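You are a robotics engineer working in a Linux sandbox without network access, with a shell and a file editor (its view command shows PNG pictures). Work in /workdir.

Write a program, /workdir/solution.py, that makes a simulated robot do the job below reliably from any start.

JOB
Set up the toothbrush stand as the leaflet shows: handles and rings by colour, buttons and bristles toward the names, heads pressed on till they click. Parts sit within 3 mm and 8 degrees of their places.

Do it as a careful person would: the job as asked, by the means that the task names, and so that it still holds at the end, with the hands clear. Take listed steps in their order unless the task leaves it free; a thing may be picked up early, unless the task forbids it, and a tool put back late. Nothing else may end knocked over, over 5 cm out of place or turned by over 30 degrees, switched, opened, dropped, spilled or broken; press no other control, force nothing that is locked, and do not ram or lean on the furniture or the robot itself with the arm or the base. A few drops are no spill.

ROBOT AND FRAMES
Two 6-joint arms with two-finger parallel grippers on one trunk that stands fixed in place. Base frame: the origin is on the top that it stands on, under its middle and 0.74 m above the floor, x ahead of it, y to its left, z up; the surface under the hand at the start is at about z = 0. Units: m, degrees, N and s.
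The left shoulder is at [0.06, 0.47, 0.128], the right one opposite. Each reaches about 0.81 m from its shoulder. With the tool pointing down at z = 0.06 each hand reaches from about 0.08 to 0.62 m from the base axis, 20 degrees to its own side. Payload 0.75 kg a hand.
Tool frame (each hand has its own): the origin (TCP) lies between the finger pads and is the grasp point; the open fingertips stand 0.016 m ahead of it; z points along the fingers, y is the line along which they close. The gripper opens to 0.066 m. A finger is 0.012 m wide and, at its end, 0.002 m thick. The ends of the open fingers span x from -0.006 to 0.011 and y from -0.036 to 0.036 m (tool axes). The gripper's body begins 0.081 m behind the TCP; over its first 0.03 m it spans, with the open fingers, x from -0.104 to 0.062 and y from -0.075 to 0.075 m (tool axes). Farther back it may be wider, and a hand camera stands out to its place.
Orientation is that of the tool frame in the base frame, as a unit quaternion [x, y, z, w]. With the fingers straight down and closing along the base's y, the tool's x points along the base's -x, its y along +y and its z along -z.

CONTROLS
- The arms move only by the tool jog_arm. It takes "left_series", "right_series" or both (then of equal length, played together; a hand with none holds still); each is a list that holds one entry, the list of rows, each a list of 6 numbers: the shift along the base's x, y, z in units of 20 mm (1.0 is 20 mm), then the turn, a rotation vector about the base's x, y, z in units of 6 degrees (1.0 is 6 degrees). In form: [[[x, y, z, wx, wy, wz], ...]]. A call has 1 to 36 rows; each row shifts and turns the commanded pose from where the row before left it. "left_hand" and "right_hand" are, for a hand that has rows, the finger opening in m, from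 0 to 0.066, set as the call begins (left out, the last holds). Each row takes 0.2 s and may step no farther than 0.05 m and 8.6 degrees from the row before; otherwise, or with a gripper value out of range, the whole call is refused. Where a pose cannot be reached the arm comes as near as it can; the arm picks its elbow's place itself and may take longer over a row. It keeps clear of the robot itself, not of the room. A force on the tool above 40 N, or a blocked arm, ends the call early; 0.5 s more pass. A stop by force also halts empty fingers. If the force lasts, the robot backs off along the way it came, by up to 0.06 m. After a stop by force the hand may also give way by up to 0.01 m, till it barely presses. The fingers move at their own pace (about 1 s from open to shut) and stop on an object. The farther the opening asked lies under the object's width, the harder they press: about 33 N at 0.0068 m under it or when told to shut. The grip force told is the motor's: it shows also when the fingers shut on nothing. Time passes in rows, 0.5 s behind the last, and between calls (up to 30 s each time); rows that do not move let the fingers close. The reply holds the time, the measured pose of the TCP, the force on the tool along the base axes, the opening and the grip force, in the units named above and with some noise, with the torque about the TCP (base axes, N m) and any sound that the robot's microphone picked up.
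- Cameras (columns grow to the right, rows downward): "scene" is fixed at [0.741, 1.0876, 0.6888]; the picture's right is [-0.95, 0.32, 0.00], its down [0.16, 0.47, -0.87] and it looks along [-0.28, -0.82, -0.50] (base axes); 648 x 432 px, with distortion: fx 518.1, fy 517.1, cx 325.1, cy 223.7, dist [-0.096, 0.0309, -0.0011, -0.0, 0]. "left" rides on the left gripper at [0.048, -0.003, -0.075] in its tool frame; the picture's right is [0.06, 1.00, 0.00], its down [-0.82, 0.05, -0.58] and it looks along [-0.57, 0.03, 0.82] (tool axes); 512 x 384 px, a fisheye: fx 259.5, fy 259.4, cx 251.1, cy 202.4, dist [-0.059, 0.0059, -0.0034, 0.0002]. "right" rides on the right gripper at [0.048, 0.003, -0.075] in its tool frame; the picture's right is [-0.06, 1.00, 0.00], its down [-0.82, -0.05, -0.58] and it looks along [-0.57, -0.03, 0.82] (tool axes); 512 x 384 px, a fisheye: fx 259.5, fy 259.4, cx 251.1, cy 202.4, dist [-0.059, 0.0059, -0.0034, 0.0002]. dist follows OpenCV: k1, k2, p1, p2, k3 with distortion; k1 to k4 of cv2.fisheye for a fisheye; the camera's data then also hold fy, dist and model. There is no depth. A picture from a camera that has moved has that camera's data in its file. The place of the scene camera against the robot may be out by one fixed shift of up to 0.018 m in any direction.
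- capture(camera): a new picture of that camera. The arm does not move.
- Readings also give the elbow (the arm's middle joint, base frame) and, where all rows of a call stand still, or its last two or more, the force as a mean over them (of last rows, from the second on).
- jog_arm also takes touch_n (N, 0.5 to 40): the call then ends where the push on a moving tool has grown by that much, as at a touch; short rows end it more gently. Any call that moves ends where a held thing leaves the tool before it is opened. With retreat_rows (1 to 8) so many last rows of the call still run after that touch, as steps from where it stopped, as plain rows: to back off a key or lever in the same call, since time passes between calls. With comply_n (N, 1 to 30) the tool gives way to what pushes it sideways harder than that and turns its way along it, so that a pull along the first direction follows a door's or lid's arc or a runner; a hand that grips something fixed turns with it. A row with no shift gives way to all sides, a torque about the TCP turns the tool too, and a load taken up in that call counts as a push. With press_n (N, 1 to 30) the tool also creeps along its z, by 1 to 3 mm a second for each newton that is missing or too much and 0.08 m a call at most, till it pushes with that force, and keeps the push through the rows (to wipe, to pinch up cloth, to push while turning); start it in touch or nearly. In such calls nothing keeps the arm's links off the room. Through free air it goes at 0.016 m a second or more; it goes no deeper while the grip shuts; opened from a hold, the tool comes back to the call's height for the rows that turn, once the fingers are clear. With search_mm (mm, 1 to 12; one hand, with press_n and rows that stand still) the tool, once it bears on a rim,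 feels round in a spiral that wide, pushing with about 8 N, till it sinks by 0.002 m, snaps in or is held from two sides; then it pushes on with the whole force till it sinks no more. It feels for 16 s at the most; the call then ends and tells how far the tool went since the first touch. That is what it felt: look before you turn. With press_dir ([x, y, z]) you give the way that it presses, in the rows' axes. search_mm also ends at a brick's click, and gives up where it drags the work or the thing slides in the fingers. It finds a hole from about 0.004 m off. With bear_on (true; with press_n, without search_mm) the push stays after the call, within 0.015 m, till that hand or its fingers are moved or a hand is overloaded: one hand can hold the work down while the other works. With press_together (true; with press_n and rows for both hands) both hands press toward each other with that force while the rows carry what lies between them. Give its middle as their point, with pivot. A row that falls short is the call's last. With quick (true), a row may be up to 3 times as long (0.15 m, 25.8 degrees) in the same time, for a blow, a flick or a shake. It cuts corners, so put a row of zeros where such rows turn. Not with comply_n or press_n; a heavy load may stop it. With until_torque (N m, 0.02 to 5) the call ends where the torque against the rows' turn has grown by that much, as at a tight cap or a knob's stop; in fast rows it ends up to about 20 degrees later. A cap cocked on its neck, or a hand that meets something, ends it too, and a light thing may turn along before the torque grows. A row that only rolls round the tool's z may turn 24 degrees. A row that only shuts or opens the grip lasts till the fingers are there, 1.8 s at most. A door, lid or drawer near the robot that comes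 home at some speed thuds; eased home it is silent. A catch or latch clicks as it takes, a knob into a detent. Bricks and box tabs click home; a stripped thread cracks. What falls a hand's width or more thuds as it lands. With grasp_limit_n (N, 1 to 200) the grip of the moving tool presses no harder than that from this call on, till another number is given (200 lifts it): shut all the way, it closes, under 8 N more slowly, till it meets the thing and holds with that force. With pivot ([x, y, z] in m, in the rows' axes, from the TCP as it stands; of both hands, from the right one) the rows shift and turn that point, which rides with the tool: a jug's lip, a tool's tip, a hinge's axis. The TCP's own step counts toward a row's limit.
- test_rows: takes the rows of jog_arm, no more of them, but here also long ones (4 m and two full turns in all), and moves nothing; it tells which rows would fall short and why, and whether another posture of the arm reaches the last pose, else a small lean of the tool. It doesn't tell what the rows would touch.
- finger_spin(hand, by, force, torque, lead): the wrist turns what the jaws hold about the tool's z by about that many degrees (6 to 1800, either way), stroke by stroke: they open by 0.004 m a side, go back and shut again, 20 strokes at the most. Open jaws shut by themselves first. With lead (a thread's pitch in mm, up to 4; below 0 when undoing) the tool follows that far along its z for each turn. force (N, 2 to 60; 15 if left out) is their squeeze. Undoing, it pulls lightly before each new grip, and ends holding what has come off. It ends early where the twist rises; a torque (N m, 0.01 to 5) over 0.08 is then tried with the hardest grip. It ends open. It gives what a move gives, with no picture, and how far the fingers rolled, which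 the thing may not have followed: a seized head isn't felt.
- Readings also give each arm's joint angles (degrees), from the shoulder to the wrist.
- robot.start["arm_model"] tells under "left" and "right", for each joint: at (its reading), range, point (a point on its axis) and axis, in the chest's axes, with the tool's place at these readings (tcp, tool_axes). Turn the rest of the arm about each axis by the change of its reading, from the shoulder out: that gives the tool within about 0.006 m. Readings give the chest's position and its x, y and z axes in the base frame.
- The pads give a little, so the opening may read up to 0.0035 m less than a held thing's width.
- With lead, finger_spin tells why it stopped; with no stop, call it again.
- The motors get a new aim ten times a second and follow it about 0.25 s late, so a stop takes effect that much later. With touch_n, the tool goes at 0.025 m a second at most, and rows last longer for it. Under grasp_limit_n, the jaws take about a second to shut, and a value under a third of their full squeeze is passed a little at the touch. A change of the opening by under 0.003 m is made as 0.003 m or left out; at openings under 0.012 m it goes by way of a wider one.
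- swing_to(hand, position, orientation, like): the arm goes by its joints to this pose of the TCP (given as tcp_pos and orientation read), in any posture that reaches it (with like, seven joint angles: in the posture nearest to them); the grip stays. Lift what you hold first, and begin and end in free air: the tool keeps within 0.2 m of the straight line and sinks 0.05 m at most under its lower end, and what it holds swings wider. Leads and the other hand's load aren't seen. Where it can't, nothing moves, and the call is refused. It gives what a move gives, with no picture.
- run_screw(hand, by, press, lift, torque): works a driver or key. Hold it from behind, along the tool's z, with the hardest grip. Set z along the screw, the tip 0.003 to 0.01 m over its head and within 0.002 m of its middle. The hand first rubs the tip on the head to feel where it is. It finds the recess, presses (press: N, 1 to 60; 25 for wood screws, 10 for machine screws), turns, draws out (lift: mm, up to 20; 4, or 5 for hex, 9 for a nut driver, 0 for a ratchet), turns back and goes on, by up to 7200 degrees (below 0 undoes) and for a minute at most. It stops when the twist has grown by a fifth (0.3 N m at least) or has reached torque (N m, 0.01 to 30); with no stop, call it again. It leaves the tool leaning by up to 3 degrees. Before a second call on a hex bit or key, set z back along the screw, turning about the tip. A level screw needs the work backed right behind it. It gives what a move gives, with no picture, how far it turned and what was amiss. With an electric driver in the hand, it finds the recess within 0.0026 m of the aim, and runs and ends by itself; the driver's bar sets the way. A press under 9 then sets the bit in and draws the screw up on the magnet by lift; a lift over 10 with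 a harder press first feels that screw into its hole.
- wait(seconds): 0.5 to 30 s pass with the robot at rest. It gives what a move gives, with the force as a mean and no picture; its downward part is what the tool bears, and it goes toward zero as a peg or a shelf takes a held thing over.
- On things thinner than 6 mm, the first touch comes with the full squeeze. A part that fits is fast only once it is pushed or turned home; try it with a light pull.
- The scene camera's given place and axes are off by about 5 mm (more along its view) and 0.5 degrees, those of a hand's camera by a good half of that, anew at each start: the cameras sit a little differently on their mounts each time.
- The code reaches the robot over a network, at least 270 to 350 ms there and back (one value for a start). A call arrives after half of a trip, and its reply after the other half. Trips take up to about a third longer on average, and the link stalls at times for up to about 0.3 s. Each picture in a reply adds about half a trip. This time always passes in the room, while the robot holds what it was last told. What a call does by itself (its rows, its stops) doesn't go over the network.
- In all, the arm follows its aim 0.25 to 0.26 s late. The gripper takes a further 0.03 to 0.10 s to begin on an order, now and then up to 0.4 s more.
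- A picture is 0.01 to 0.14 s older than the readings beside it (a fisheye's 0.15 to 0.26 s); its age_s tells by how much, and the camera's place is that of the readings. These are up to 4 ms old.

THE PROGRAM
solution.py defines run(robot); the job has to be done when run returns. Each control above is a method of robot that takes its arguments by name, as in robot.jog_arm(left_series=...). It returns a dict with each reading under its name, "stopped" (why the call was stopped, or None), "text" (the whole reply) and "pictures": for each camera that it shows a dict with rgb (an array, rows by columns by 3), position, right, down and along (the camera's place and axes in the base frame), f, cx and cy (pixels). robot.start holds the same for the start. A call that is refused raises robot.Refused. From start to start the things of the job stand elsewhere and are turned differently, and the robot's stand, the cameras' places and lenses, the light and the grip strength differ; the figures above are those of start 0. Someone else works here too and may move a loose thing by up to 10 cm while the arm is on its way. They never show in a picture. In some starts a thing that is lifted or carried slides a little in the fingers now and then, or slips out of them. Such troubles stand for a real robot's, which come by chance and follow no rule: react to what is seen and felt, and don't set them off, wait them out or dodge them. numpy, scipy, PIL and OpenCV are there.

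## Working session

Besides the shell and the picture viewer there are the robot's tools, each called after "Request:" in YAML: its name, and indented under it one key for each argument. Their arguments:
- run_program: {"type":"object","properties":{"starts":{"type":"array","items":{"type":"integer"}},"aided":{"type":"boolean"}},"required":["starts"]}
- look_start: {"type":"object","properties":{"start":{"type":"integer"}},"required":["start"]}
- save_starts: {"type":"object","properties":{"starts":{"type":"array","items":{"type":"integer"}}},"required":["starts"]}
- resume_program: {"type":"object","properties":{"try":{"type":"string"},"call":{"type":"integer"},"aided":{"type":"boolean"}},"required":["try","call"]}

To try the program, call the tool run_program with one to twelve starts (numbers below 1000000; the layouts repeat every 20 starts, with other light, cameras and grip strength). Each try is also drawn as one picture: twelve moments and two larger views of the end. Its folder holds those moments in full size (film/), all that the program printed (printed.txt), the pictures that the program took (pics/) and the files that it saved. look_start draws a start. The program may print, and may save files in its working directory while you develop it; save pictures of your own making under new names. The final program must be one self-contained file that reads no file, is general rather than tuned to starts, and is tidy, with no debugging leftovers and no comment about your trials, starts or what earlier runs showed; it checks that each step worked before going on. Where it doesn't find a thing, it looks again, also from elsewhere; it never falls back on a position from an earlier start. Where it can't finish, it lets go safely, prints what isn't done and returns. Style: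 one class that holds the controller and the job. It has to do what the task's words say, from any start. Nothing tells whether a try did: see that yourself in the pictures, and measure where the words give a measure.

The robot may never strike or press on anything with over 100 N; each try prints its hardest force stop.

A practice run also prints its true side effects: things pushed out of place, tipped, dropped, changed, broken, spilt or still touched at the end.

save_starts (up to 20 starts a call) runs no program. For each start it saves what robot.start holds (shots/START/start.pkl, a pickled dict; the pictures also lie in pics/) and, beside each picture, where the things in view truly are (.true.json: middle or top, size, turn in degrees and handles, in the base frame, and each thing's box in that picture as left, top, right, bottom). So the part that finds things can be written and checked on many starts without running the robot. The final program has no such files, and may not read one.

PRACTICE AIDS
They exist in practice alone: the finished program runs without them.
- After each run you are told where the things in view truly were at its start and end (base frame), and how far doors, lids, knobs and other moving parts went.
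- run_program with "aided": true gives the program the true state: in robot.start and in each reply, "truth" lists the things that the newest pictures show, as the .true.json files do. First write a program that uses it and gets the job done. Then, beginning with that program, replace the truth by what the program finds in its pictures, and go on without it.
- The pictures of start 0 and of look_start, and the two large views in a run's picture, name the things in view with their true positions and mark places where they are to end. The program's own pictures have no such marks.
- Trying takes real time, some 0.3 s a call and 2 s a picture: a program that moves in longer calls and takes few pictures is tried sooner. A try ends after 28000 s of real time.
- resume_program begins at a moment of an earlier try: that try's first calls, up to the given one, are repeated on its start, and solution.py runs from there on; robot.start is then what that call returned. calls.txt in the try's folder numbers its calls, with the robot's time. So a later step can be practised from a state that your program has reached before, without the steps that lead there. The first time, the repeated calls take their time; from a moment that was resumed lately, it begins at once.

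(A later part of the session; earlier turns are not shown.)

```bash
cd /workdir && cat src/60_planning.py src/27_grips.py src/80_job.py
```

```text
    # ------------------------------------------------------------ choosing the hand, the grip and the way

    def goal(self, part):
        """The pose in which a part sits in its place; buttons and bristles face as the stand does."""
        T = part.holder.T @ pose(part.seat)
        return T @ upright((0, 0, 0), yaw_of(self.stand.T) - yaw_of(T) + self.twist(part) / 2)

    @staticmethod
    def twist(part):
        """How far a head that has clicked is turned against its handle; the two then turn as one."""
        return wrap(yaw_of(part.rest if part.hand else part.T) - yaw_of(part.holder.T)) if part.clicked else 0.0

    def offset(self, part):
        """Where a part is against its goal: aside, above, its lean and its turn."""
        T = inverse(self.goal(part)) @ self.where(part)
        return np.hypot(T[0, 3], T[1, 3]), T[2, 3], tilt_of(T), yaw_of(T) * (part.kind in FACED)

    def engaged(self, part, slack=0.004):
        """Whether a part is in its hole or on its shaft."""
        aside, above, lean, _ = self.offset(part)
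        return part.clicked or (aside < slack and above < ENTRY[part.kind] - 0.004 and lean < 12 * DEG)

    def is_fast(self, part):
        """Whether a head is so far on its shaft that the handle would come along if it were lifted."""
        return part.clicked or (part.kind == 'head' and self.engaged(part) and self.offset(part)[1] > -0.002)

    def room_at(self, hand, part, q, opening):
        """The clearance of postures in which a hand works on a part; right over its handle, that does not count."""
        away = np.linalg.norm(forward(hand, q)[..., :2, 3] - part.holder.T[:2, 3], axis=-1).max()
        over = part.holder is not self.stand and away < 0.02
        return self.clearance(hand, q, opening, skip=[part] + (self.riders(part.holder) if over else []), grasping=True)

    def merit(self, hand, part, tools, lenience=0.0, most=np.inf):
        """How well a hand can work on a part at these tool poses: up to 1.5, and -9 where it cannot.

        In each row of poses only so many of those within reach are weighed.
        """
        flat = tools.reshape(-1, 4, 4)
        q, above = backward(hand, flat), backward(hand, shifted(flat, HOVER * UP))
        lenience = max(lenience, 3 * DEG * (part.hand == hand or self.setbacks > 2))
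        ease = np.minimum(self.ease(hand, q), self.ease(hand, above)) + lenience
        merit = np.full(len(flat), -9.0)
        reached = np.atleast_1d(((ease > 0) & (np.abs(q - above).max(1) < 35 * DEG)).reshape(tools.shape[:-2]))
        reached = np.flatnonzero(reached & (reached.cumsum(-1) <= most))
        for chosen in np.array_split(reached, len(reached) // 400 + 1) if len(reached) else ():
            room = self.room_at(hand, part, np.vstack([q[chosen], above[chosen]]), OPENINGS[part.kind]).reshape(2, -1).min(0)
            good = (np.clip(room / 0.015, 0, 1) + np.clip(ease[chosen] / (24 * DEG), 0.05, 0.5)) * np.clip(room / 0.005, 0.2, 1)
            merit[chosen] = np.where(room > (-0.001 if lenience else 0.001), good, -9)
        return merit.reshape(tools.shape[:-2])

    def goal_merit(self, hand, part, G):
        """For each grasp: the merit of bringing the part to its goal with it, and that goal."""
        goals = self.goal(part) @ SPINS[:1 if part.kind in FACED else None]
        merit = self.merit(hand, part, goals[:, None] @ G)
        return merit.max(0), goals[merit.argmax(0)]

    def spots(self, part, hand, n=400):
        """Free places on the table where a hand may put a part down for a new grip, and how cramped each is.

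        Half of them lie round the best place that has been found so far.
        """
        points, goal = self.table_points(0.01, 0.06) * [1, 1, 0.5], self.goal(part)[:3, 3]
        reach = {one: np.linalg.norm(points - SHOULDER[one], axis=1) for one in HANDS}
        room = self.distances(hand, points, [part], 0) - PROFILES[part.kind][:, 0].max() - 0.015
        cramped = np.clip(1 - room / 0.06, 0, 1) + 0.5 * ~self.on_table(points, 0.12) + 1.5 * (points[:, 0] < 0.15)
        liking = np.exp(-cramped - np.linalg.norm(points - goal, axis=1) / 0.15) * (0.1 + (reach[self.hands_for(goal)[0]] < 0.66))
        liking *= (room > 0) & (reach[hand] < 0.74) & (np.minimum(*reach.values()) > 0.2)
        chosen, yaws = self.random.choice(len(points), n, p=liking / liking.sum()), self.random.uniform(-np.pi, np.pi, n)
        if part.relay is not None:
            liking *= np.exp(-np.linalg.norm(points - part.relay[:3, 3], axis=1) / 0.012)
            chosen[::2] = self.random.choice(len(points), n // 2, p=liking / liking.sum())
            yaws[::2] = self.random.normal(yaw_of(part.relay), 18 * DEG, n // 2)
        return upright(points[chosen] * [1, 1, 0], yaws), cramped[chosen]

    def onward_merit(self, part, spots):
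        """For each spot: the merit of the best way to bring the part from there to its goal."""
        G, _, against = grasps(part.kind, np.eye(4))
        best = np.full(len(spots), -9.0)
        for hand in HANDS:
            there = self.goal_merit(hand, part, G)[0]
            chosen = np.argsort(against - there + self.random.uniform(0, 0.5, len(G)))[:np.clip((there > 0).sum(), 1, 200)]
            merit = np.minimum(self.merit(hand, part, spots[:, None] @ G[chosen], most=12), there[chosen])
            best = np.maximum(best, (merit - against[chosen]).max(1))
        return best

    def starts(self, part):
        """The ways in which a part may be held, hand by hand."""
        if part.hand:
            return [Record(hand=part.hand, T=part.T, G=inverse(part.T)[None], width=[None], against=np.zeros(1), merit=np.ones(1))]
        found = []
        for T in [part.T] + [part.T @ RING_FLIPPED] * int(part.kind == 'ring' and tilt_of(part.T) > 70 * DEG):
            G, width, against = grasps(part.kind, T)
            for hand in HANDS:
                merit = self.merit(hand, part, T @ G)
                ok = (merit > 0) & (not self.arms[hand].load)
                if ok.any():
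                    found.append(Record(hand=hand, T=T, G=G[ok], width=width[ok], against=against[ok], merit=merit[ok]))
        return found

    @staticmethod
    def new_plan(start, i, worth, target, seated, final):
        return Record(worth=worth, hand=start.hand, T=start.T, G=start.G[i], width=start.width[i], target=target,
                      seated=seated, final=final)

    def direct_plan(self, part, start, whim=0.0):
        merit, goals = self.goal_merit(start.hand, part, start.G)
        worth = np.sort([merit, start.merit], 0).T @ [0.8, 0.2] - start.against + whim * self.random.random(len(merit))
        return self.new_plan(start, worth.argmax(), worth.max(), goals[worth.argmax()], True, True)

    def relay_plan(self, part, start, whim, to_goal):
        """The best way to leave a part for a new grip: on the table, or a handle in its hole and turned any way."""
        order = np.argsort(start.against - start.merit + self.random.uniform(0, 0.1 + whim, len(start.G)))
        chosen = order[np.sort(np.unique(start.G[order, 2].round(3), axis=0, return_index=True)[1])]
        G, (spots, cramped) = start.G[chosen], self.spots(part, start.hand)
        seats = self.goal(part) @ SPINS[:None if to_goal and part.kind == 'handle' else 0]
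        spots, cramped = np.vstack([spots, seats]), np.r_[cramped, np.full(len(seats), 0.5)]
        seated = np.arange(len(spots)) >= len(spots) - len(seats)
        targets = spots[:, None] @ leaning(part.kind, G)
        worth = np.minimum(self.merit(start.hand, part, targets @ G, most=8), start.merit[chosen]) - start.against[chosen]
        # A head that is held low on its stem stands poorly by itself.
        worth -= 0.6 * by_stem(part.kind, G)
        picked = np.arange(len(spots)), worth.argmax(1)
        kept = np.argsort(-np.minimum(worth[picked], 0.3) - 0.3 * seated + self.random.uniform(0, 0.3, len(spots)))[:150]
        total = np.minimum(worth[picked][kept], np.maximum(self.onward_merit(part, spots[kept]), -2)) - 0.4 * cramped[kept]
        i = kept[total.argmax()]
        return self.new_plan(start, chosen[picked[1][i]], total.max() - 0.3, targets[picked][i], seated[i], False)

    def turning_plan(self, part, start):
        """The best way to lay a lying part down anew, so turned that it can then be taken and stood up."""
        rest = part.rest if part.hand else start.T
        spots, cramped = self.spots(part, start.hand)
        middle = carry(rest, LENGTH[part.kind] / 2 * UP)
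        targets = spots @ shifted(rest, [-middle[0], -middle[1], -lowest(part.kind, rest)])
        G = grasps(part.kind, rest)[0]
        # With these grips, from above, the camera is on top and the hand slants down once the part stands.
        G = G[((rest @ G)[:, 2, 2] < 0) & (G[:, 2, 0] < -0.8) & (G[:, 2, 2] < -0.2)]
        onward = np.max([self.merit(hand, part, targets[:, None] @ G).min(1) for hand in HANDS], 0)
        worth = np.minimum(self.merit(start.hand, part, targets[:, None] @ start.G, most=4), start.merit) - start.against
        free = self.distances(start.hand, carry(targets, PART_BALLS[part.kind][:, :3]), [part], 0) - PART_BALLS[part.kind][:, 3]
        worth += (np.minimum(onward - 1.5, 0) - 0.4 * cramped - 9 * (free.min(1) < 0.015))[:, None]
        i, k = np.unravel_index(worth.argmax(), worth.shape)
        return self.new_plan(start, k, worth[i, k], targets[i], False, False)

    def plan(self, part, whim=0.0, to_goal=True):
        """The best next move of a part: to its goal, or to where another grip gets it there.

        whim adds chance to the choice, so that what has failed is not simply done again.
        """
        starts = self.starts(part)
        plans = [self.direct_plan(part, start, whim) for start in starts if to_goal and self.is_known(part)]
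        for start in [] if self.is_fast(part) else starts * 5:
            if any(plan.worth > (0 if part.hand and plan.final else 0.3) for plan in plans if plan.final or start is starts[0]):
                break
            plans.append(self.relay_plan(part, start, whim, to_goal and self.is_seen(part)))
            part.relay = max(plans, key=lambda plan: plan.worth - 9 * plan.seated).target
        plans = [plan for plan in plans if plan.worth > -4]
        if not plans and is_lying(part.rest if part.hand else part.T):
            plans = [self.turning_plan(part, start) for start in starts]
        best = max(plans, key=lambda plan: plan.worth, default=None)
        if not best or best.worth < -4:
            raise Setback(f'no way to handle the {part.name}')
        return best

    def rakes(self, hand, part, n=3000):
        """The best push of a cramped part toward free room: its worth, the tool's first pose and the push."""
        random, balls = self.random, self.balls_of(part)
        ways, met = about(2, random.uniform(-np.pi, np.pi, n))[..., 0], random.choice(balls, n)
        tips = (met[:, :3] - ways * (met[:, 3:] + 0.01)) * [1, 1, 0] + (lowest(part.kind, part.T) + 0.005) * UP
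        R = hand_axes(random.uniform(-np.pi, np.pi, n), random.uniform(-20, 40, n) * DEG)
        tools = pose(tips - R @ PAD, R)
        q = np.array([backward(hand, shifted(tools, d)) for d in (HOVER * UP, 0, RAKE / 2 * ways, RAKE * ways)])
        trailing = (R[..., 2] * ways).sum(1) < 0.1
        ok = np.flatnonzero(trailing & (self.ease(hand, q).min(0) > 0))[:400]
        if not len(ok):
            return -1, None, None
        room = np.min([self.clearance(hand, one[ok], 0, skip=[part] * (k > 1), grasping=True) for k, one in enumerate(q)], 0)
        moved = balls[:, :3] + np.multiply.outer([0.01, RAKE - 0.01], ways[ok])[:, :, None]
        free = (self.distances(hand, moved, [part], 0) - balls[:, 3]).min(2)
        sure = (room > 0.002) & (free[0] > -0.002) & self.on_table(moved[1], 0.05).all(1)
        worth = np.where(sure, 0.01 + free[1] + 2 * np.minimum(room, 0.006), -1)
        return worth.max(), tools[ok[worth.argmax()]], RAKE * ways[ok[worth.argmax()]]

    def pair_heads(self, handles):
        """Gives each loose head that one of these handles to which it is brought most easily."""
        loose = [head for head in self.heads if head.base is not head.holder]
        free = [head.holder for head in loose]
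        worth = np.zeros((len(loose), len(free)))
        for row, head in zip(worth, loose):
            starts = [] if head.lost else self.starts(head)
            by_relay = max([(start.merit - start.against).max() for start in starts], default=0) - 1
            for k, head.holder in enumerate(free):
                row[k] = max([self.direct_plan(head, start).worth for start in starts] + [by_relay])
        for i, k in zip(*linear_sum_assignment(worth, maximize=True)):
            loose[i].holder = free[k]
        self.heads.sort(key=lambda head: handles.index(head.holder))


# ---------------------------------------------------------------- ways to hold the parts

# For each grip: its height on the part, the width there, the step of its headings round the part,
# its pitches against the part's axis, and what speaks against it.
ACROSS = (-90, -75, -60, -45, 45, 60, 75, 90)
GRIPS = {'handle': [(0.088, 0.028, 15, range(-90, 91, 15), 0)],
         'ring': [(0.004, 0.018, 15, range(-90, 91, 10), 0)],
         'head': [(0.066, 0.011, 180, range(-60, 81, 10), 0), (0.028, 0.0105, 15, ACROSS, 1.1)],
         'cup': [(0.05, 0.051, 15, range(-60, 76, 15), 0)]}
LYING_GRIPS = {**GRIPS, 'handle': GRIPS['handle'] + [(0.055, 0.028, 15, ACROSS, 0.4)],
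               'head': [(0.028, 0.0105, 15, ACROSS, 1.1), (0.04, 0.008, 15, ACROSS, 1.3)]}
# The opening with which a part is held, and the least one with which the fingers can pass it.
OPENINGS = {'handle': (0.027, 0.039), 'ring': (0.016, 0.028), 'head': (0.009, 0.021), 'cup': (0.051, OPEN)}
# How far a part can slide along its axis and still be held.
SLIP = {'handle': 0.028, 'ring': 0.006, 'head': 0.010, 'cup': 0.020}
SQUEEZE = {'handle': 200, 'ring': 200, 'head': 200, 'cup': 22}
SLACK_GRIP = 2
BEST_PITCH = {'handle': 15 * DEG, 'ring': 5 * DEG, 'head': 10 * DEG, 'cup': 15 * DEG}
# How far over its seat a part first has to fit, how far aside it may be there, and how hard it may be pressed.
ENTRY = {'handle': 0.020, 'ring': 0.008, 'head': SHAFT_TOP - HEAD_SEAT, 'cup': 0.0235}
PLAY = {'handle': 0.0006, 'ring': 0.0012, 'head': 0.0018, 'cup': 0.0011}
PRESS = {'handle': 8, 'ring': 0, 'head': 36, 'cup': 12}
# How high over its seat a part may stop and still be so far in that pressing cannot tip it.
WELL_IN = {'handle': 0.009, 'ring': 0.004, 'head': 0.0155, 'cup': 0.008}
CUP_SLANT = 6 * DEG
HEAD_NOD = 1.2 * DEG
HOVER = 0.045
RAKE = 0.04
FACED = ('handle', 'head')
SPINS = upright(np.zeros(3), np.arange(0, 360, 15) * DEG)
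RING_FLIPPED = pose(RING_HEIGHT * UP, about(0, np.pi))


def lowest(kind, T):
    """The height of a round part's lowest point."""
    radius, z = PROFILES[kind].T
    return T[2, 3] + (z * T[2, 2] - radius * np.sin(tilt_of(T))).min()


def is_lying(T):
    return tilt_of(T) > 55 * DEG


def grasps(kind, T):
    """Tool poses in the frame of a part that rests at T, with their widths and what speaks against them."""
    rows, lying = [], tilt_of(T) > 15 * DEG
    for height, width, step, pitches, against in (LYING_GRIPS if lying else GRIPS)[kind]:
        headings = np.arctan2(T[2, 1], T[2, 0]) + np.array([0, np.pi]) if lying else np.arange(90, 450, step) * DEG
        rows += [(height, width, heading, pitch * DEG, against) for heading in headings for pitch in pitches]
    height, width, heading, pitch, against = np.array(rows).T
    R = hand_axes(heading, pitch)
    depth = 0.004 + 0.005 * np.abs(np.sin(pitch)) * (kind != 'ring')
    tools = T @ pose(height[:, None] * UP - R @ PAD + depth[:, None] * R[..., 2], R)
    tips = carry(tools, PAD + np.array([[-0.005, 0, 0], [0.005, 0, 0]]))[..., 2].min(1)
    tools = shifted(tools, np.maximum(lowest(kind, T) + 0.001 - tips, 0)[:, None] * UP)
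    return inverse(T) @ tools, width, against + 0.3 * np.abs(pitch - BEST_PITCH[kind]) + 0.25 * (pitch < 0) * (kind != 'ring')


def by_stem(kind, G):
    """Whether grasps G hold a head by its round stem, where it can rock between the pads."""
    return (kind == 'head') & (G[..., 2, :] @ np.r_[PAD, 1] < 0.05)


def leaning(kind, G):
    """How a part leans as it is put on the table with grasps G.

    A ring falls flat from there by itself. A head nods a little toward its bristles, since from a
    backward lean it would rock over.
    """
    fingers = G[:, :3, 2]
    lean = np.clip(np.arccos(-fingers[:, 2:].clip(-1, 1)) - 45 * DEG, 0, 45 * DEG) * (kind == 'ring')
    R = Rotation.from_rotvec(lean * unit(np.cross(UP, fingers))).as_matrix() @ about(0, HEAD_NOD * (kind == 'head'))
    return pose((0.009 * np.sin(lean) + 0.004 * np.cos(lean)) * UP - 0.004 * R[..., 2], R)

    # ------------------------------------------------------------ the job

    @staticmethod
    def is_seen(part):
        return part.fits > 0 and part.missed < 3

    def is_known(self, part):
        return self.is_seen(part) and (part.facing > 1 or part.kind not in FACED)

    def in_place(self, part):
        if part.lost or part.hand or part.holder.lost or not self.is_known(part):
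            return False
        aside, above, lean, turned = self.offset(part)
        if part.kind == 'head':
            allowed = np.clip(6 * DEG - abs(self.twist(part)) / 2, 2 * DEG, 8 * DEG) + 1.5 * DEG * part.failures
            return part.clicked and abs(turned) < min(allowed, 8 * DEG - abs(self.twist(part)) / 2)
        if any(rider.clicked for rider in self.riders(part)):
            return True
        return aside < 0.0025 and above < 0.0025 and lean < 5 * DEG and abs(turned) < (3.5 + part.failures) * DEG

    def is_due(self, part):
        """Whether all is in place that has to be there before this part."""
        if part.holder is self.stand:
            return True
        return self.in_place(part.holder) and (part.kind == 'ring' or self.in_place(self.rings[self.handles.index(part.holder)]))

    def persist(self, step, *arguments, tries=4):
        """Repeats a step after setbacks; tells whether it came to its end."""
        troubled = False
        for _ in range(tries):
            try:
                if troubled:
                    self.recover()
                step(*arguments)
                return True
            except (Setback, ValueError) as setback:
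                self.note(setback)
                troubled = True
                self.setbacks += 1
        return False

    def note(self, setback):
        print('Setback:', setback)

    def bring(self, part):
        """Works on a part till it is seen in its place."""
        for _ in range(6):
            self.locate()
            if part.lost or part.holder.lost:
                return
            whim = min(0.15 * self.setbacks, 1)
            if not part.hand:
                self.study(part)
                if self.in_place(part):
                    return
                steady = is_lying(part.T) or (part.kind in ('ring', 'cup') and not self.engaged(part, 0.008))
                if steady and self.setbacks > 2 and not self.starts(part):
                    self.rake(part)
                    continue
                self.pick(part, self.plan(part, whim))
            plan = self.plan(part, whim, to_goal=part.tries < 2)
            if plan.seated:
                self.fit_in(part, plan.target)
            else:
                self.set_down(part, plan.target)

    def put_aside(self, part):
        """Frees the hand of a part that could not be brought to its place."""
        if part.hand and self.engaged(part, 0.008):
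            self.ease_off(part.hand)
            self.let_go(part, self.where(part), SLIDE_IN_SEAT, part.holder)
        elif part.hand:
            self.set_down(part, self.plan(part, 1, to_goal=False).target, forced=True)

    def inspect(self, handle):
        """Looks anew at the button of a handle in its place, since later work may have turned it."""
        self.locate()
        if self.in_place(handle):
            handle.facing = 2
            self.loosen(handle, JOSTLE)
            self.study(handle)

    def steps(self):
        """The parts, step by step as the leaflet lists them; within a step the far places come first."""
        worker = SHOULDER[self.hands_for(self.stand.T[:3, 3])[0]]
        handles = sorted(self.handles, key=lambda handle: -np.linalg.norm(self.goal(handle)[:3, 3] - worker))
        for head, handle in zip(self.heads, handles):
            head.holder, head.seat = handle, HEAD_SEAT * UP
        return [handles, [self.rings[self.handles.index(handle)] for handle in handles], self.heads, [self.cup]]

    def assemble(self, parts):
        """Brings those of these parts to their places that are not there, in their order."""
        for _, part in product(range(3), parts):
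            if part.failures < 4 and self.is_due(part) and not self.in_place(part):
                if any(arm.load not in (None, part) for arm in self.arms.values()):
                    continue
                self.setbacks = 2 * part.failures
                self.given_up = [thing for thing in self.given_up if thing is not part]
                for arm in self.arms.values():
                    arm.barred = []
                self.persist(self.bring, part, tries=6)
                self.persist(self.put_aside, part, tries=6)
                part.failures += not self.in_place(part)

    def do_job(self):
        if not self.persist(self.survey):
            print('Nothing is done: the stand cannot be found.')
            return
        for hand in HANDS:
            self.persist(self.calibrate, hand)
        steps, parts = self.steps(), []
        for step in steps:
            if step is self.heads:
                self.persist(self.pair_heads, steps[0])
            parts += step
            self.assemble(parts)
        for handle in self.handles:
            self.persist(self.inspect, handle)
        self.assemble(parts)
        for hand in HANDS:
            self.persist(self.park, hand)
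        for part in parts:
            if not self.in_place(part):
                print('Not done:', part.name, '' if part.holder is self.stand else 'on the ' + part.holder.name)


def run(robot):
    ToothbrushJob(robot).do_job()
```

```bash
cd /workdir && cat src/70_handling.py
```

```text
    # ------------------------------------------------------------ taking and putting

    def open_round(self, hand, part, tool, force=200):
        """Opens the fingers to pass a part at this pose of the tool; wider than they must where there is room."""
        narrow = OPENINGS[part.kind][1]
        wide = min(narrow + 0.009, OPEN)
        roomy = self.room_at(hand, part, backward(hand, tool), wide)[0] > 0.006
        self.fingers(hand, wide if roomy or by_stem(part.kind, inverse(part.T) @ tool) else narrow, force)

    def pick(self, part, plan):
        """Takes a part as planned, and lifts it unless it only needs turning or pushing where it sits."""
        hand, kind, arm = plan.hand, part.kind, self.arms[plan.hand]
        part.T = plan.T
        grip = (carry(plan.G, PAD) * UP).clip(0, LENGTH[kind])
        planned = shifted(part.T @ plan.G, -carry(part.T, grip))

        def tool_at(height):
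            return shifted(planned, carry(part.T, grip) + height * UP)

        self.park(OTHER[hand])
        self.open_round(hand, part, tool_at(0))
        high = backward(hand, tool_at(2 * HOVER))
        if self.ease(hand, high) > 0 and self.clearance(hand, high, arm.opening)[0] > 0.012:
            self.go_to_posture(hand, high)
            self.check(hand, part)
        self.travel(hand, tool_at(HOVER))
        self.check(hand, part)
        self.confirm_way(part, hand, tool_at(0))
        self.line(hand, tool_at(0.012))
        self.check(hand, part)
        self.line(hand, tool_at(0.002))
        self.settle(hand, tool_at(0), tolerance=0.0007)
        stays = self.is_fast(part) or (plan.final and self.engaged(part) and abs(self.offset(part)[3]) < 30 * DEG)
        self.fingers(hand, 0, SQUEEZE[kind])
        self.views = []
        if abs(arm.opening + 0.0015 - plan.width) > 0.004:
            part.fits = 0
            self.loosen(part, 2 * SLIDE_ON_TABLE)
            raise Setback(f'the grip on the {part.name} is amiss')
        if part.base:
            self.loosen(part.base, 0.4 * SLIDE_ON_TABLE)
        self.attach(part, hand, grip)
        if not stays:
            self.line(hand, shifted(self.tool(hand), HOVER * UP), touching=True)
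        self.check(hand, part)

    def rake(self, part):
        """Pushes a part that lies too cramped for any grip toward free room, with the shut fingertips."""
        worth, tool, push, hand = max((self.rakes(hand, part) + (hand,) for hand in HANDS), key=lambda one: one[0])
        if worth < 0:
            raise Setback(f'no way to reach the {part.name}')
        self.park(OTHER[hand])
        self.fingers(hand, 0)
        self.travel(hand, shifted(tool, HOVER * UP))
        self.check(hand, part)
        self.line(hand, shifted(tool, 0.015 * UP))
        self.settle(hand, tool, tolerance=0.001)
        self.line(hand, shifted(tool, push), step=0.002, touching=True, touch_n=20)
        self.line(hand, shifted(tool, 0.8 * push + HOVER * UP), touching=True)
        self.fingers(hand, OPENINGS[part.kind][1])
        part.T, part.lost, self.views = shifted(part.T, push / 2), True, []

    def ease_off(self, hand):
        self.line(hand, self.tool(hand), touching=True)

    def let_go(self, part, T, spread, base=None):
        """Opens and lifts the hand; the part is then looked for at T."""
        hand, arm = part.hand, self.arms[part.hand]
        arm.load, self.views = None, []
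        if part.clicked:
            self.spin(part.holder, yaw_of(T) - yaw_of(part.rest), 0)
        self.relocate(part, T, spread, base)
        part.fits, part.facing = 0, min(part.facing, 2)
        force = SLACK_GRIP if part.kind == 'head' and not base else SQUEEZE[part.kind]
        if force == SLACK_GRIP:
            # Pads that spring open flick a head over; opened step by step they calm its rocking.
            for opening in (0, arm.opening + 0.0045, arm.opening + 0.008):
                self.fingers(hand, opening, force)
        self.open_round(hand, part, self.tool(hand), force)
        self.line(hand, shifted(self.tool(hand), HOVER * UP), touching=True)
        self.check(hand)

    def set_down(self, part, target, forced=False):
        """Puts the held part on the table, unless that was only for want of knowing how it is held."""
        hand, unknown = part.hand, not self.is_known(part)
        self.park(OTHER[hand])
        if self.engaged(part, 0.008):
            self.back_off(part)
        self.travel(hand, self.tool_over(part, target, HOVER))
        self.check(hand)
        self.view_from_side(part)
        if unknown and self.is_known(part) and not forced:
            return
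        self.confirm_way(part, hand, self.tool_over(part, target, 0))
        aim = target
        for _ in range(3):
            self.touch_down(part, aim)
            askew = np.cross(self.where(part)[:3, 2], target[:3, 2])
            if part.kind != 'head' or is_lying(target) or np.linalg.norm(askew) < 1.3 * DEG:
                break
            aim = nudged(aim, np.r_[0, 0, 0, 0.7 * askew])
        T = self.where(part)
        spread = 0.005 if tilt_of(target) > 3 * DEG else 0.0015
        T = T if is_lying(target) else upright(carry(T, 0.004 * UP) * [1, 1, 0], yaw_of(T))
        self.let_go(part, T, [spread, spread, 0.0002, 0.002, 0.002, 2 * DEG])

    @staticmethod
    def tool_over(part, target, height):
        """The pose of the tool that holds a part so high over the pose target."""
        return shifted(target, height * UP) @ inverse(part.T)

    def touch_down(self, part, target):
        """Lowers the held part till the table bears it."""
        hand, seen = part.hand, self.is_seen(part)
        if seen:
            self.line(hand, self.tool_over(part, target, 0.012), part.T[:3, 3])
            self.check(hand)
            self.settle(hand, self.tool_over(part, target, 0.004), part.T[:3, 3], 0.002)
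        for height in (-0.003, -0.006, -0.009) if seen else np.arange(0.03, -0.02, -0.005):
            tool = self.tool_over(part, target, height)
            self.line(hand, tool, part.T[:3, 3], step=0.002, touching=True)
            held_up = self.miss(hand, tool, part.T[:3, 3])[2]
            if (held_up > 0.0018 and lowest(part.kind, self.where(part)) < 0.001) or (held_up > 0.005 and not seen):
                break
        self.ease_off(hand)

    def confirm_way(self, part, hand, tool):
        if self.merit(hand, part, tool, 4 * DEG) < 0:
            raise Setback(f'no room to work on the {part.name}')

    def fit_in(self, part, target):
        """Brings the held part into its seat, presses it home and lets it go there."""
        hand, kind, holder = part.hand, part.kind, part.holder
        spin = upright((0, 0, 0), yaw_of(target) - yaw_of(self.goal(part)))
        slant = self.slant_for(part, target)

        def tool_at(height, aside=np.zeros(3)):
            lean = slant * np.clip((height - ENTRY[kind] + 0.013) / 0.006, 0, 1)
            place = self.goal(part) @ spin @ pose(height * UP)
            return nudged(place, np.r_[aside + 0.012 * np.cross(UP, lean), lean]) @ inverse(part.T)

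        self.park(OTHER[hand])
        part.tries += 1
        if self.engaged(part, 0.008):
            aside = self.aside(part) / 2
            self.line(hand, tool_at(self.offset(part)[1] + 0.001, aside), part.T[:3, 3], touching=True)
        else:
            self.aim_at_seat(part, backward(hand, tool_at(HOVER)))
            self.travel(hand, tool_at(HOVER))
            self.check_hold(part)
            self.confirm_way(part, hand, tool_at(0))
            self.line(hand, tool_at(ENTRY[kind] + 0.008), part.T[:3, 3])
            aside = self.feel_in(part, tool_at)
        self.press_home(part, tool_at, aside)
        if kind == 'head' and not part.clicked:
            self.ease_off(hand)
            part.unsure = True
            self.check_hold(part)
        _, above, _, turned = self.offset(part)
        if not (self.is_fast(part) if kind == 'head' else above < 0.0045):
            self.back_off(part)
            raise Setback(f'the {part.name} does not go home')
        self.loosen(self.stand, 0.4 * SLIDE_ON_TABLE)
        if holder is not self.stand:
            self.loosen(holder, JOSTLE)
        stuck = above * (kind == 'head' and not part.clicked)
        self.ease_off(hand)
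        self.let_go(part, self.goal(part) @ upright(stuck * UP, turned), SLIDE_IN_RELEASE, holder)

    def slant_for(self, part, target):
        """How to lean the cup, so that one side of its foot dips into the recess first and guides the rest.

        It leans toward a finger, since that way it cannot turn between the pads.
        """
        if part is not self.cup:
            return np.zeros(3)
        slants = np.outer([1, -1], CUP_SLANT * unit(np.cross((target @ inverse(part.T))[:3, 1], UP)))
        places = nudged_many(shifted(target, 0.016 * UP), np.c_[np.zeros((2, 3)), slants])
        merit = self.merit(part.hand, part, places @ inverse(part.T))
        return slants[merit.argmax()] * (merit.max() > 0)

    def back_off(self, part):
        """Lifts a held part just clear of its seat."""
        rise = max(ENTRY[part.kind] + 0.005 - self.offset(part)[1], 0.003)
        self.line(part.hand, shifted(self.tool(part.hand), rise * UP), part.T[:3, 3], touching=True)

    def aside(self, part):
        return (self.where(part) - self.goal(part))[:3, 3] * [1, 1, 0]

    def aim_at_seat(self, part, near):
        """Measures the hole or the shaft from postures close to the one in which the part will go there."""
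        holder, views, fitted = part.holder, [], 0
        points = carry(self.goal(part), [[x, y, 0.024] for x, y in ((0, 0), (0.02, 0), (-0.02, 0), (0, 0.02), (0, -0.02))])
        if holder is not self.stand:
            points = carry(holder.T, np.array([[0.07], [0.1], [0.13], [0.146]]) * UP)
        for attempt in range(6):
            view = self.look(part.hand, points, (0.13, 0.22 + 0.03 * attempt), near=near, views=views,
                             skip=self.riders(holder) * (holder is not self.stand))
            if view:
                views.append(view)
                self.track(view, holder)
                fitted += holder.verdict == FITTED
            if fitted > (part.kind != 'handle'):
                return
        if not fitted:
            holder.lost = True
            raise Setback(f'the {holder.name} cannot be made out')

    def feel_in(self, part, tool_at):
        """Lowers the part lightly at the likeliest place of its seat till it sinks in; tells where that was."""
        hand, entry, play = part.hand, ENTRY[part.kind], PLAY[part.kind]
        guesses = np.c_[self.random.normal(0, 1, (500, 2)) * self.random.choice([0.0008, 0.002], (500, 1)), np.zeros(500)]
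        catches = np.exp(-0.5 * np.square(guesses[:, None] - guesses).sum(-1) / (play ** 2 + 0.0004 ** 2))
        misses = np.zeros((0, 6, 1, 3))
        for poke in range(12):
            part.unsure |= poke % 4 == 3
            misses -= self.aside(part)
            self.check_hold(part)
            misses += self.aside(part)
            belief = np.prod(1 - 0.75 * np.exp(-0.5 * np.square(guesses - misses).sum(-1).min(1) / play ** 2), 0)
            aside = guesses[(catches @ belief).argmax()] * (poke > 0)
            self.settle(hand, tool_at(entry + 0.003, aside), part.T[:3, 3], 0.0003 + 0.3 * play)
            aimed = aside + self.miss(hand, tool_at(entry + 0.003, aside), part.T[:3, 3]) * [1, 1, 0]
            self.line(hand, tool_at(entry - 0.005, aside), part.T[:3, 3], step=0.002, touching=True)
            tried = aside + self.miss(hand, tool_at(entry - 0.005, aside), part.T[:3, 3]) * [1, 1, 0]
            if self.offset(part)[1] < entry - 0.002:
                if self.push_down(part, tool_at, tried) < 0.0025:
                    return tried
            else:
                # A part that stands on a rim drifts aside, so that only the first stretch of its way was truly tried.
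                tried = aimed + (tried - aimed) * min(1, 0.001 / (np.linalg.norm(tried - aimed) + 1e-9))
            if self.engaged(part, 0.008) and self.offset(part)[1] < WELL_IN[part.kind]:
                self.check_hold(part)
                if self.engaged(part, 0.008):
                    return tried / 2
            if poke and self.offset(part)[1] > entry + 0.004:
                raise Setback(f'something is in the {part.name}\'s way')
            misses = np.vstack([misses, np.linspace(aimed, tried, 6)[None, :, None]])
            self.back_off(part)
        raise Setback(f'the {part.name} does not go in')

    def check_hold(self, part):
        """Looks whether a part that is close to its seat still sits in the fingers as it did."""
        self.check(part.hand, part.holder)
        self.view_from_side(part, part.holder)
        if not self.is_seen(part):
            raise Setback(f'the {part.name} has moved in the fingers')

    def push_down(self, part, tool_at, aside, force=0):
        """Lowers a part that has entered its seat as far as it slides; tells how high over the seat it stays."""
        above = self.offset(part)[1]
        for _ in range(6):
            tool = tool_at(max(above - 0.007, -0.002), aside)
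            self.line(part.hand, tool, part.T[:3, 3], step=0.002, force=force, touching=True)
            before, above = above, self.offset(part)[1]
            tipping = above > WELL_IN[part.kind] and np.linalg.norm(self.miss(part.hand, tool, part.T[:3, 3])[:2]) > 0.0028
            if above < 0.0003 or above > before - 0.0012 or tipping:
                break
        return above

    def press_home(self, part, tool_at, aside):
        """Presses harder and harder till the part is on its seat; a head, till it clicks."""
        for force in range(0, PRESS[part.kind] + 1, 4):
            if part.clicked or self.offset(part)[1] < (-0.003 if part.kind == 'head' else 0.0015):
                return
            self.push_down(part, tool_at, aside, force + 8 * (part.kind == 'head'))

    def recover(self):
        """After a setback: notes what has dropped, leaves a head that is fast, opens empty hands and lifts them."""
        for hand, arm in self.arms.items():
            part = arm.load
            if self.has_dropped(hand):
                self.relocate(part, pose(self.where(part)[:3, 3] * [1, 1, 0]), np.zeros(6), None)
                part.lost, arm.load, self.views = True, None, []
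            elif part and self.is_fast(part):
                self.put_aside(part)
            if not arm.load and self.reading[hand + '_finger_force'] > 1:
                self.fingers(hand, arm.opening + 0.02)
            if self.clearance(hand, self.true_joints(hand), arm.opening, self.load_of(hand))[0] < 0.01 and not (
                    arm.load and self.engaged(part, 0.008)):
                self.rise(hand, self.tool(hand)[2, 3] + 0.03)
```

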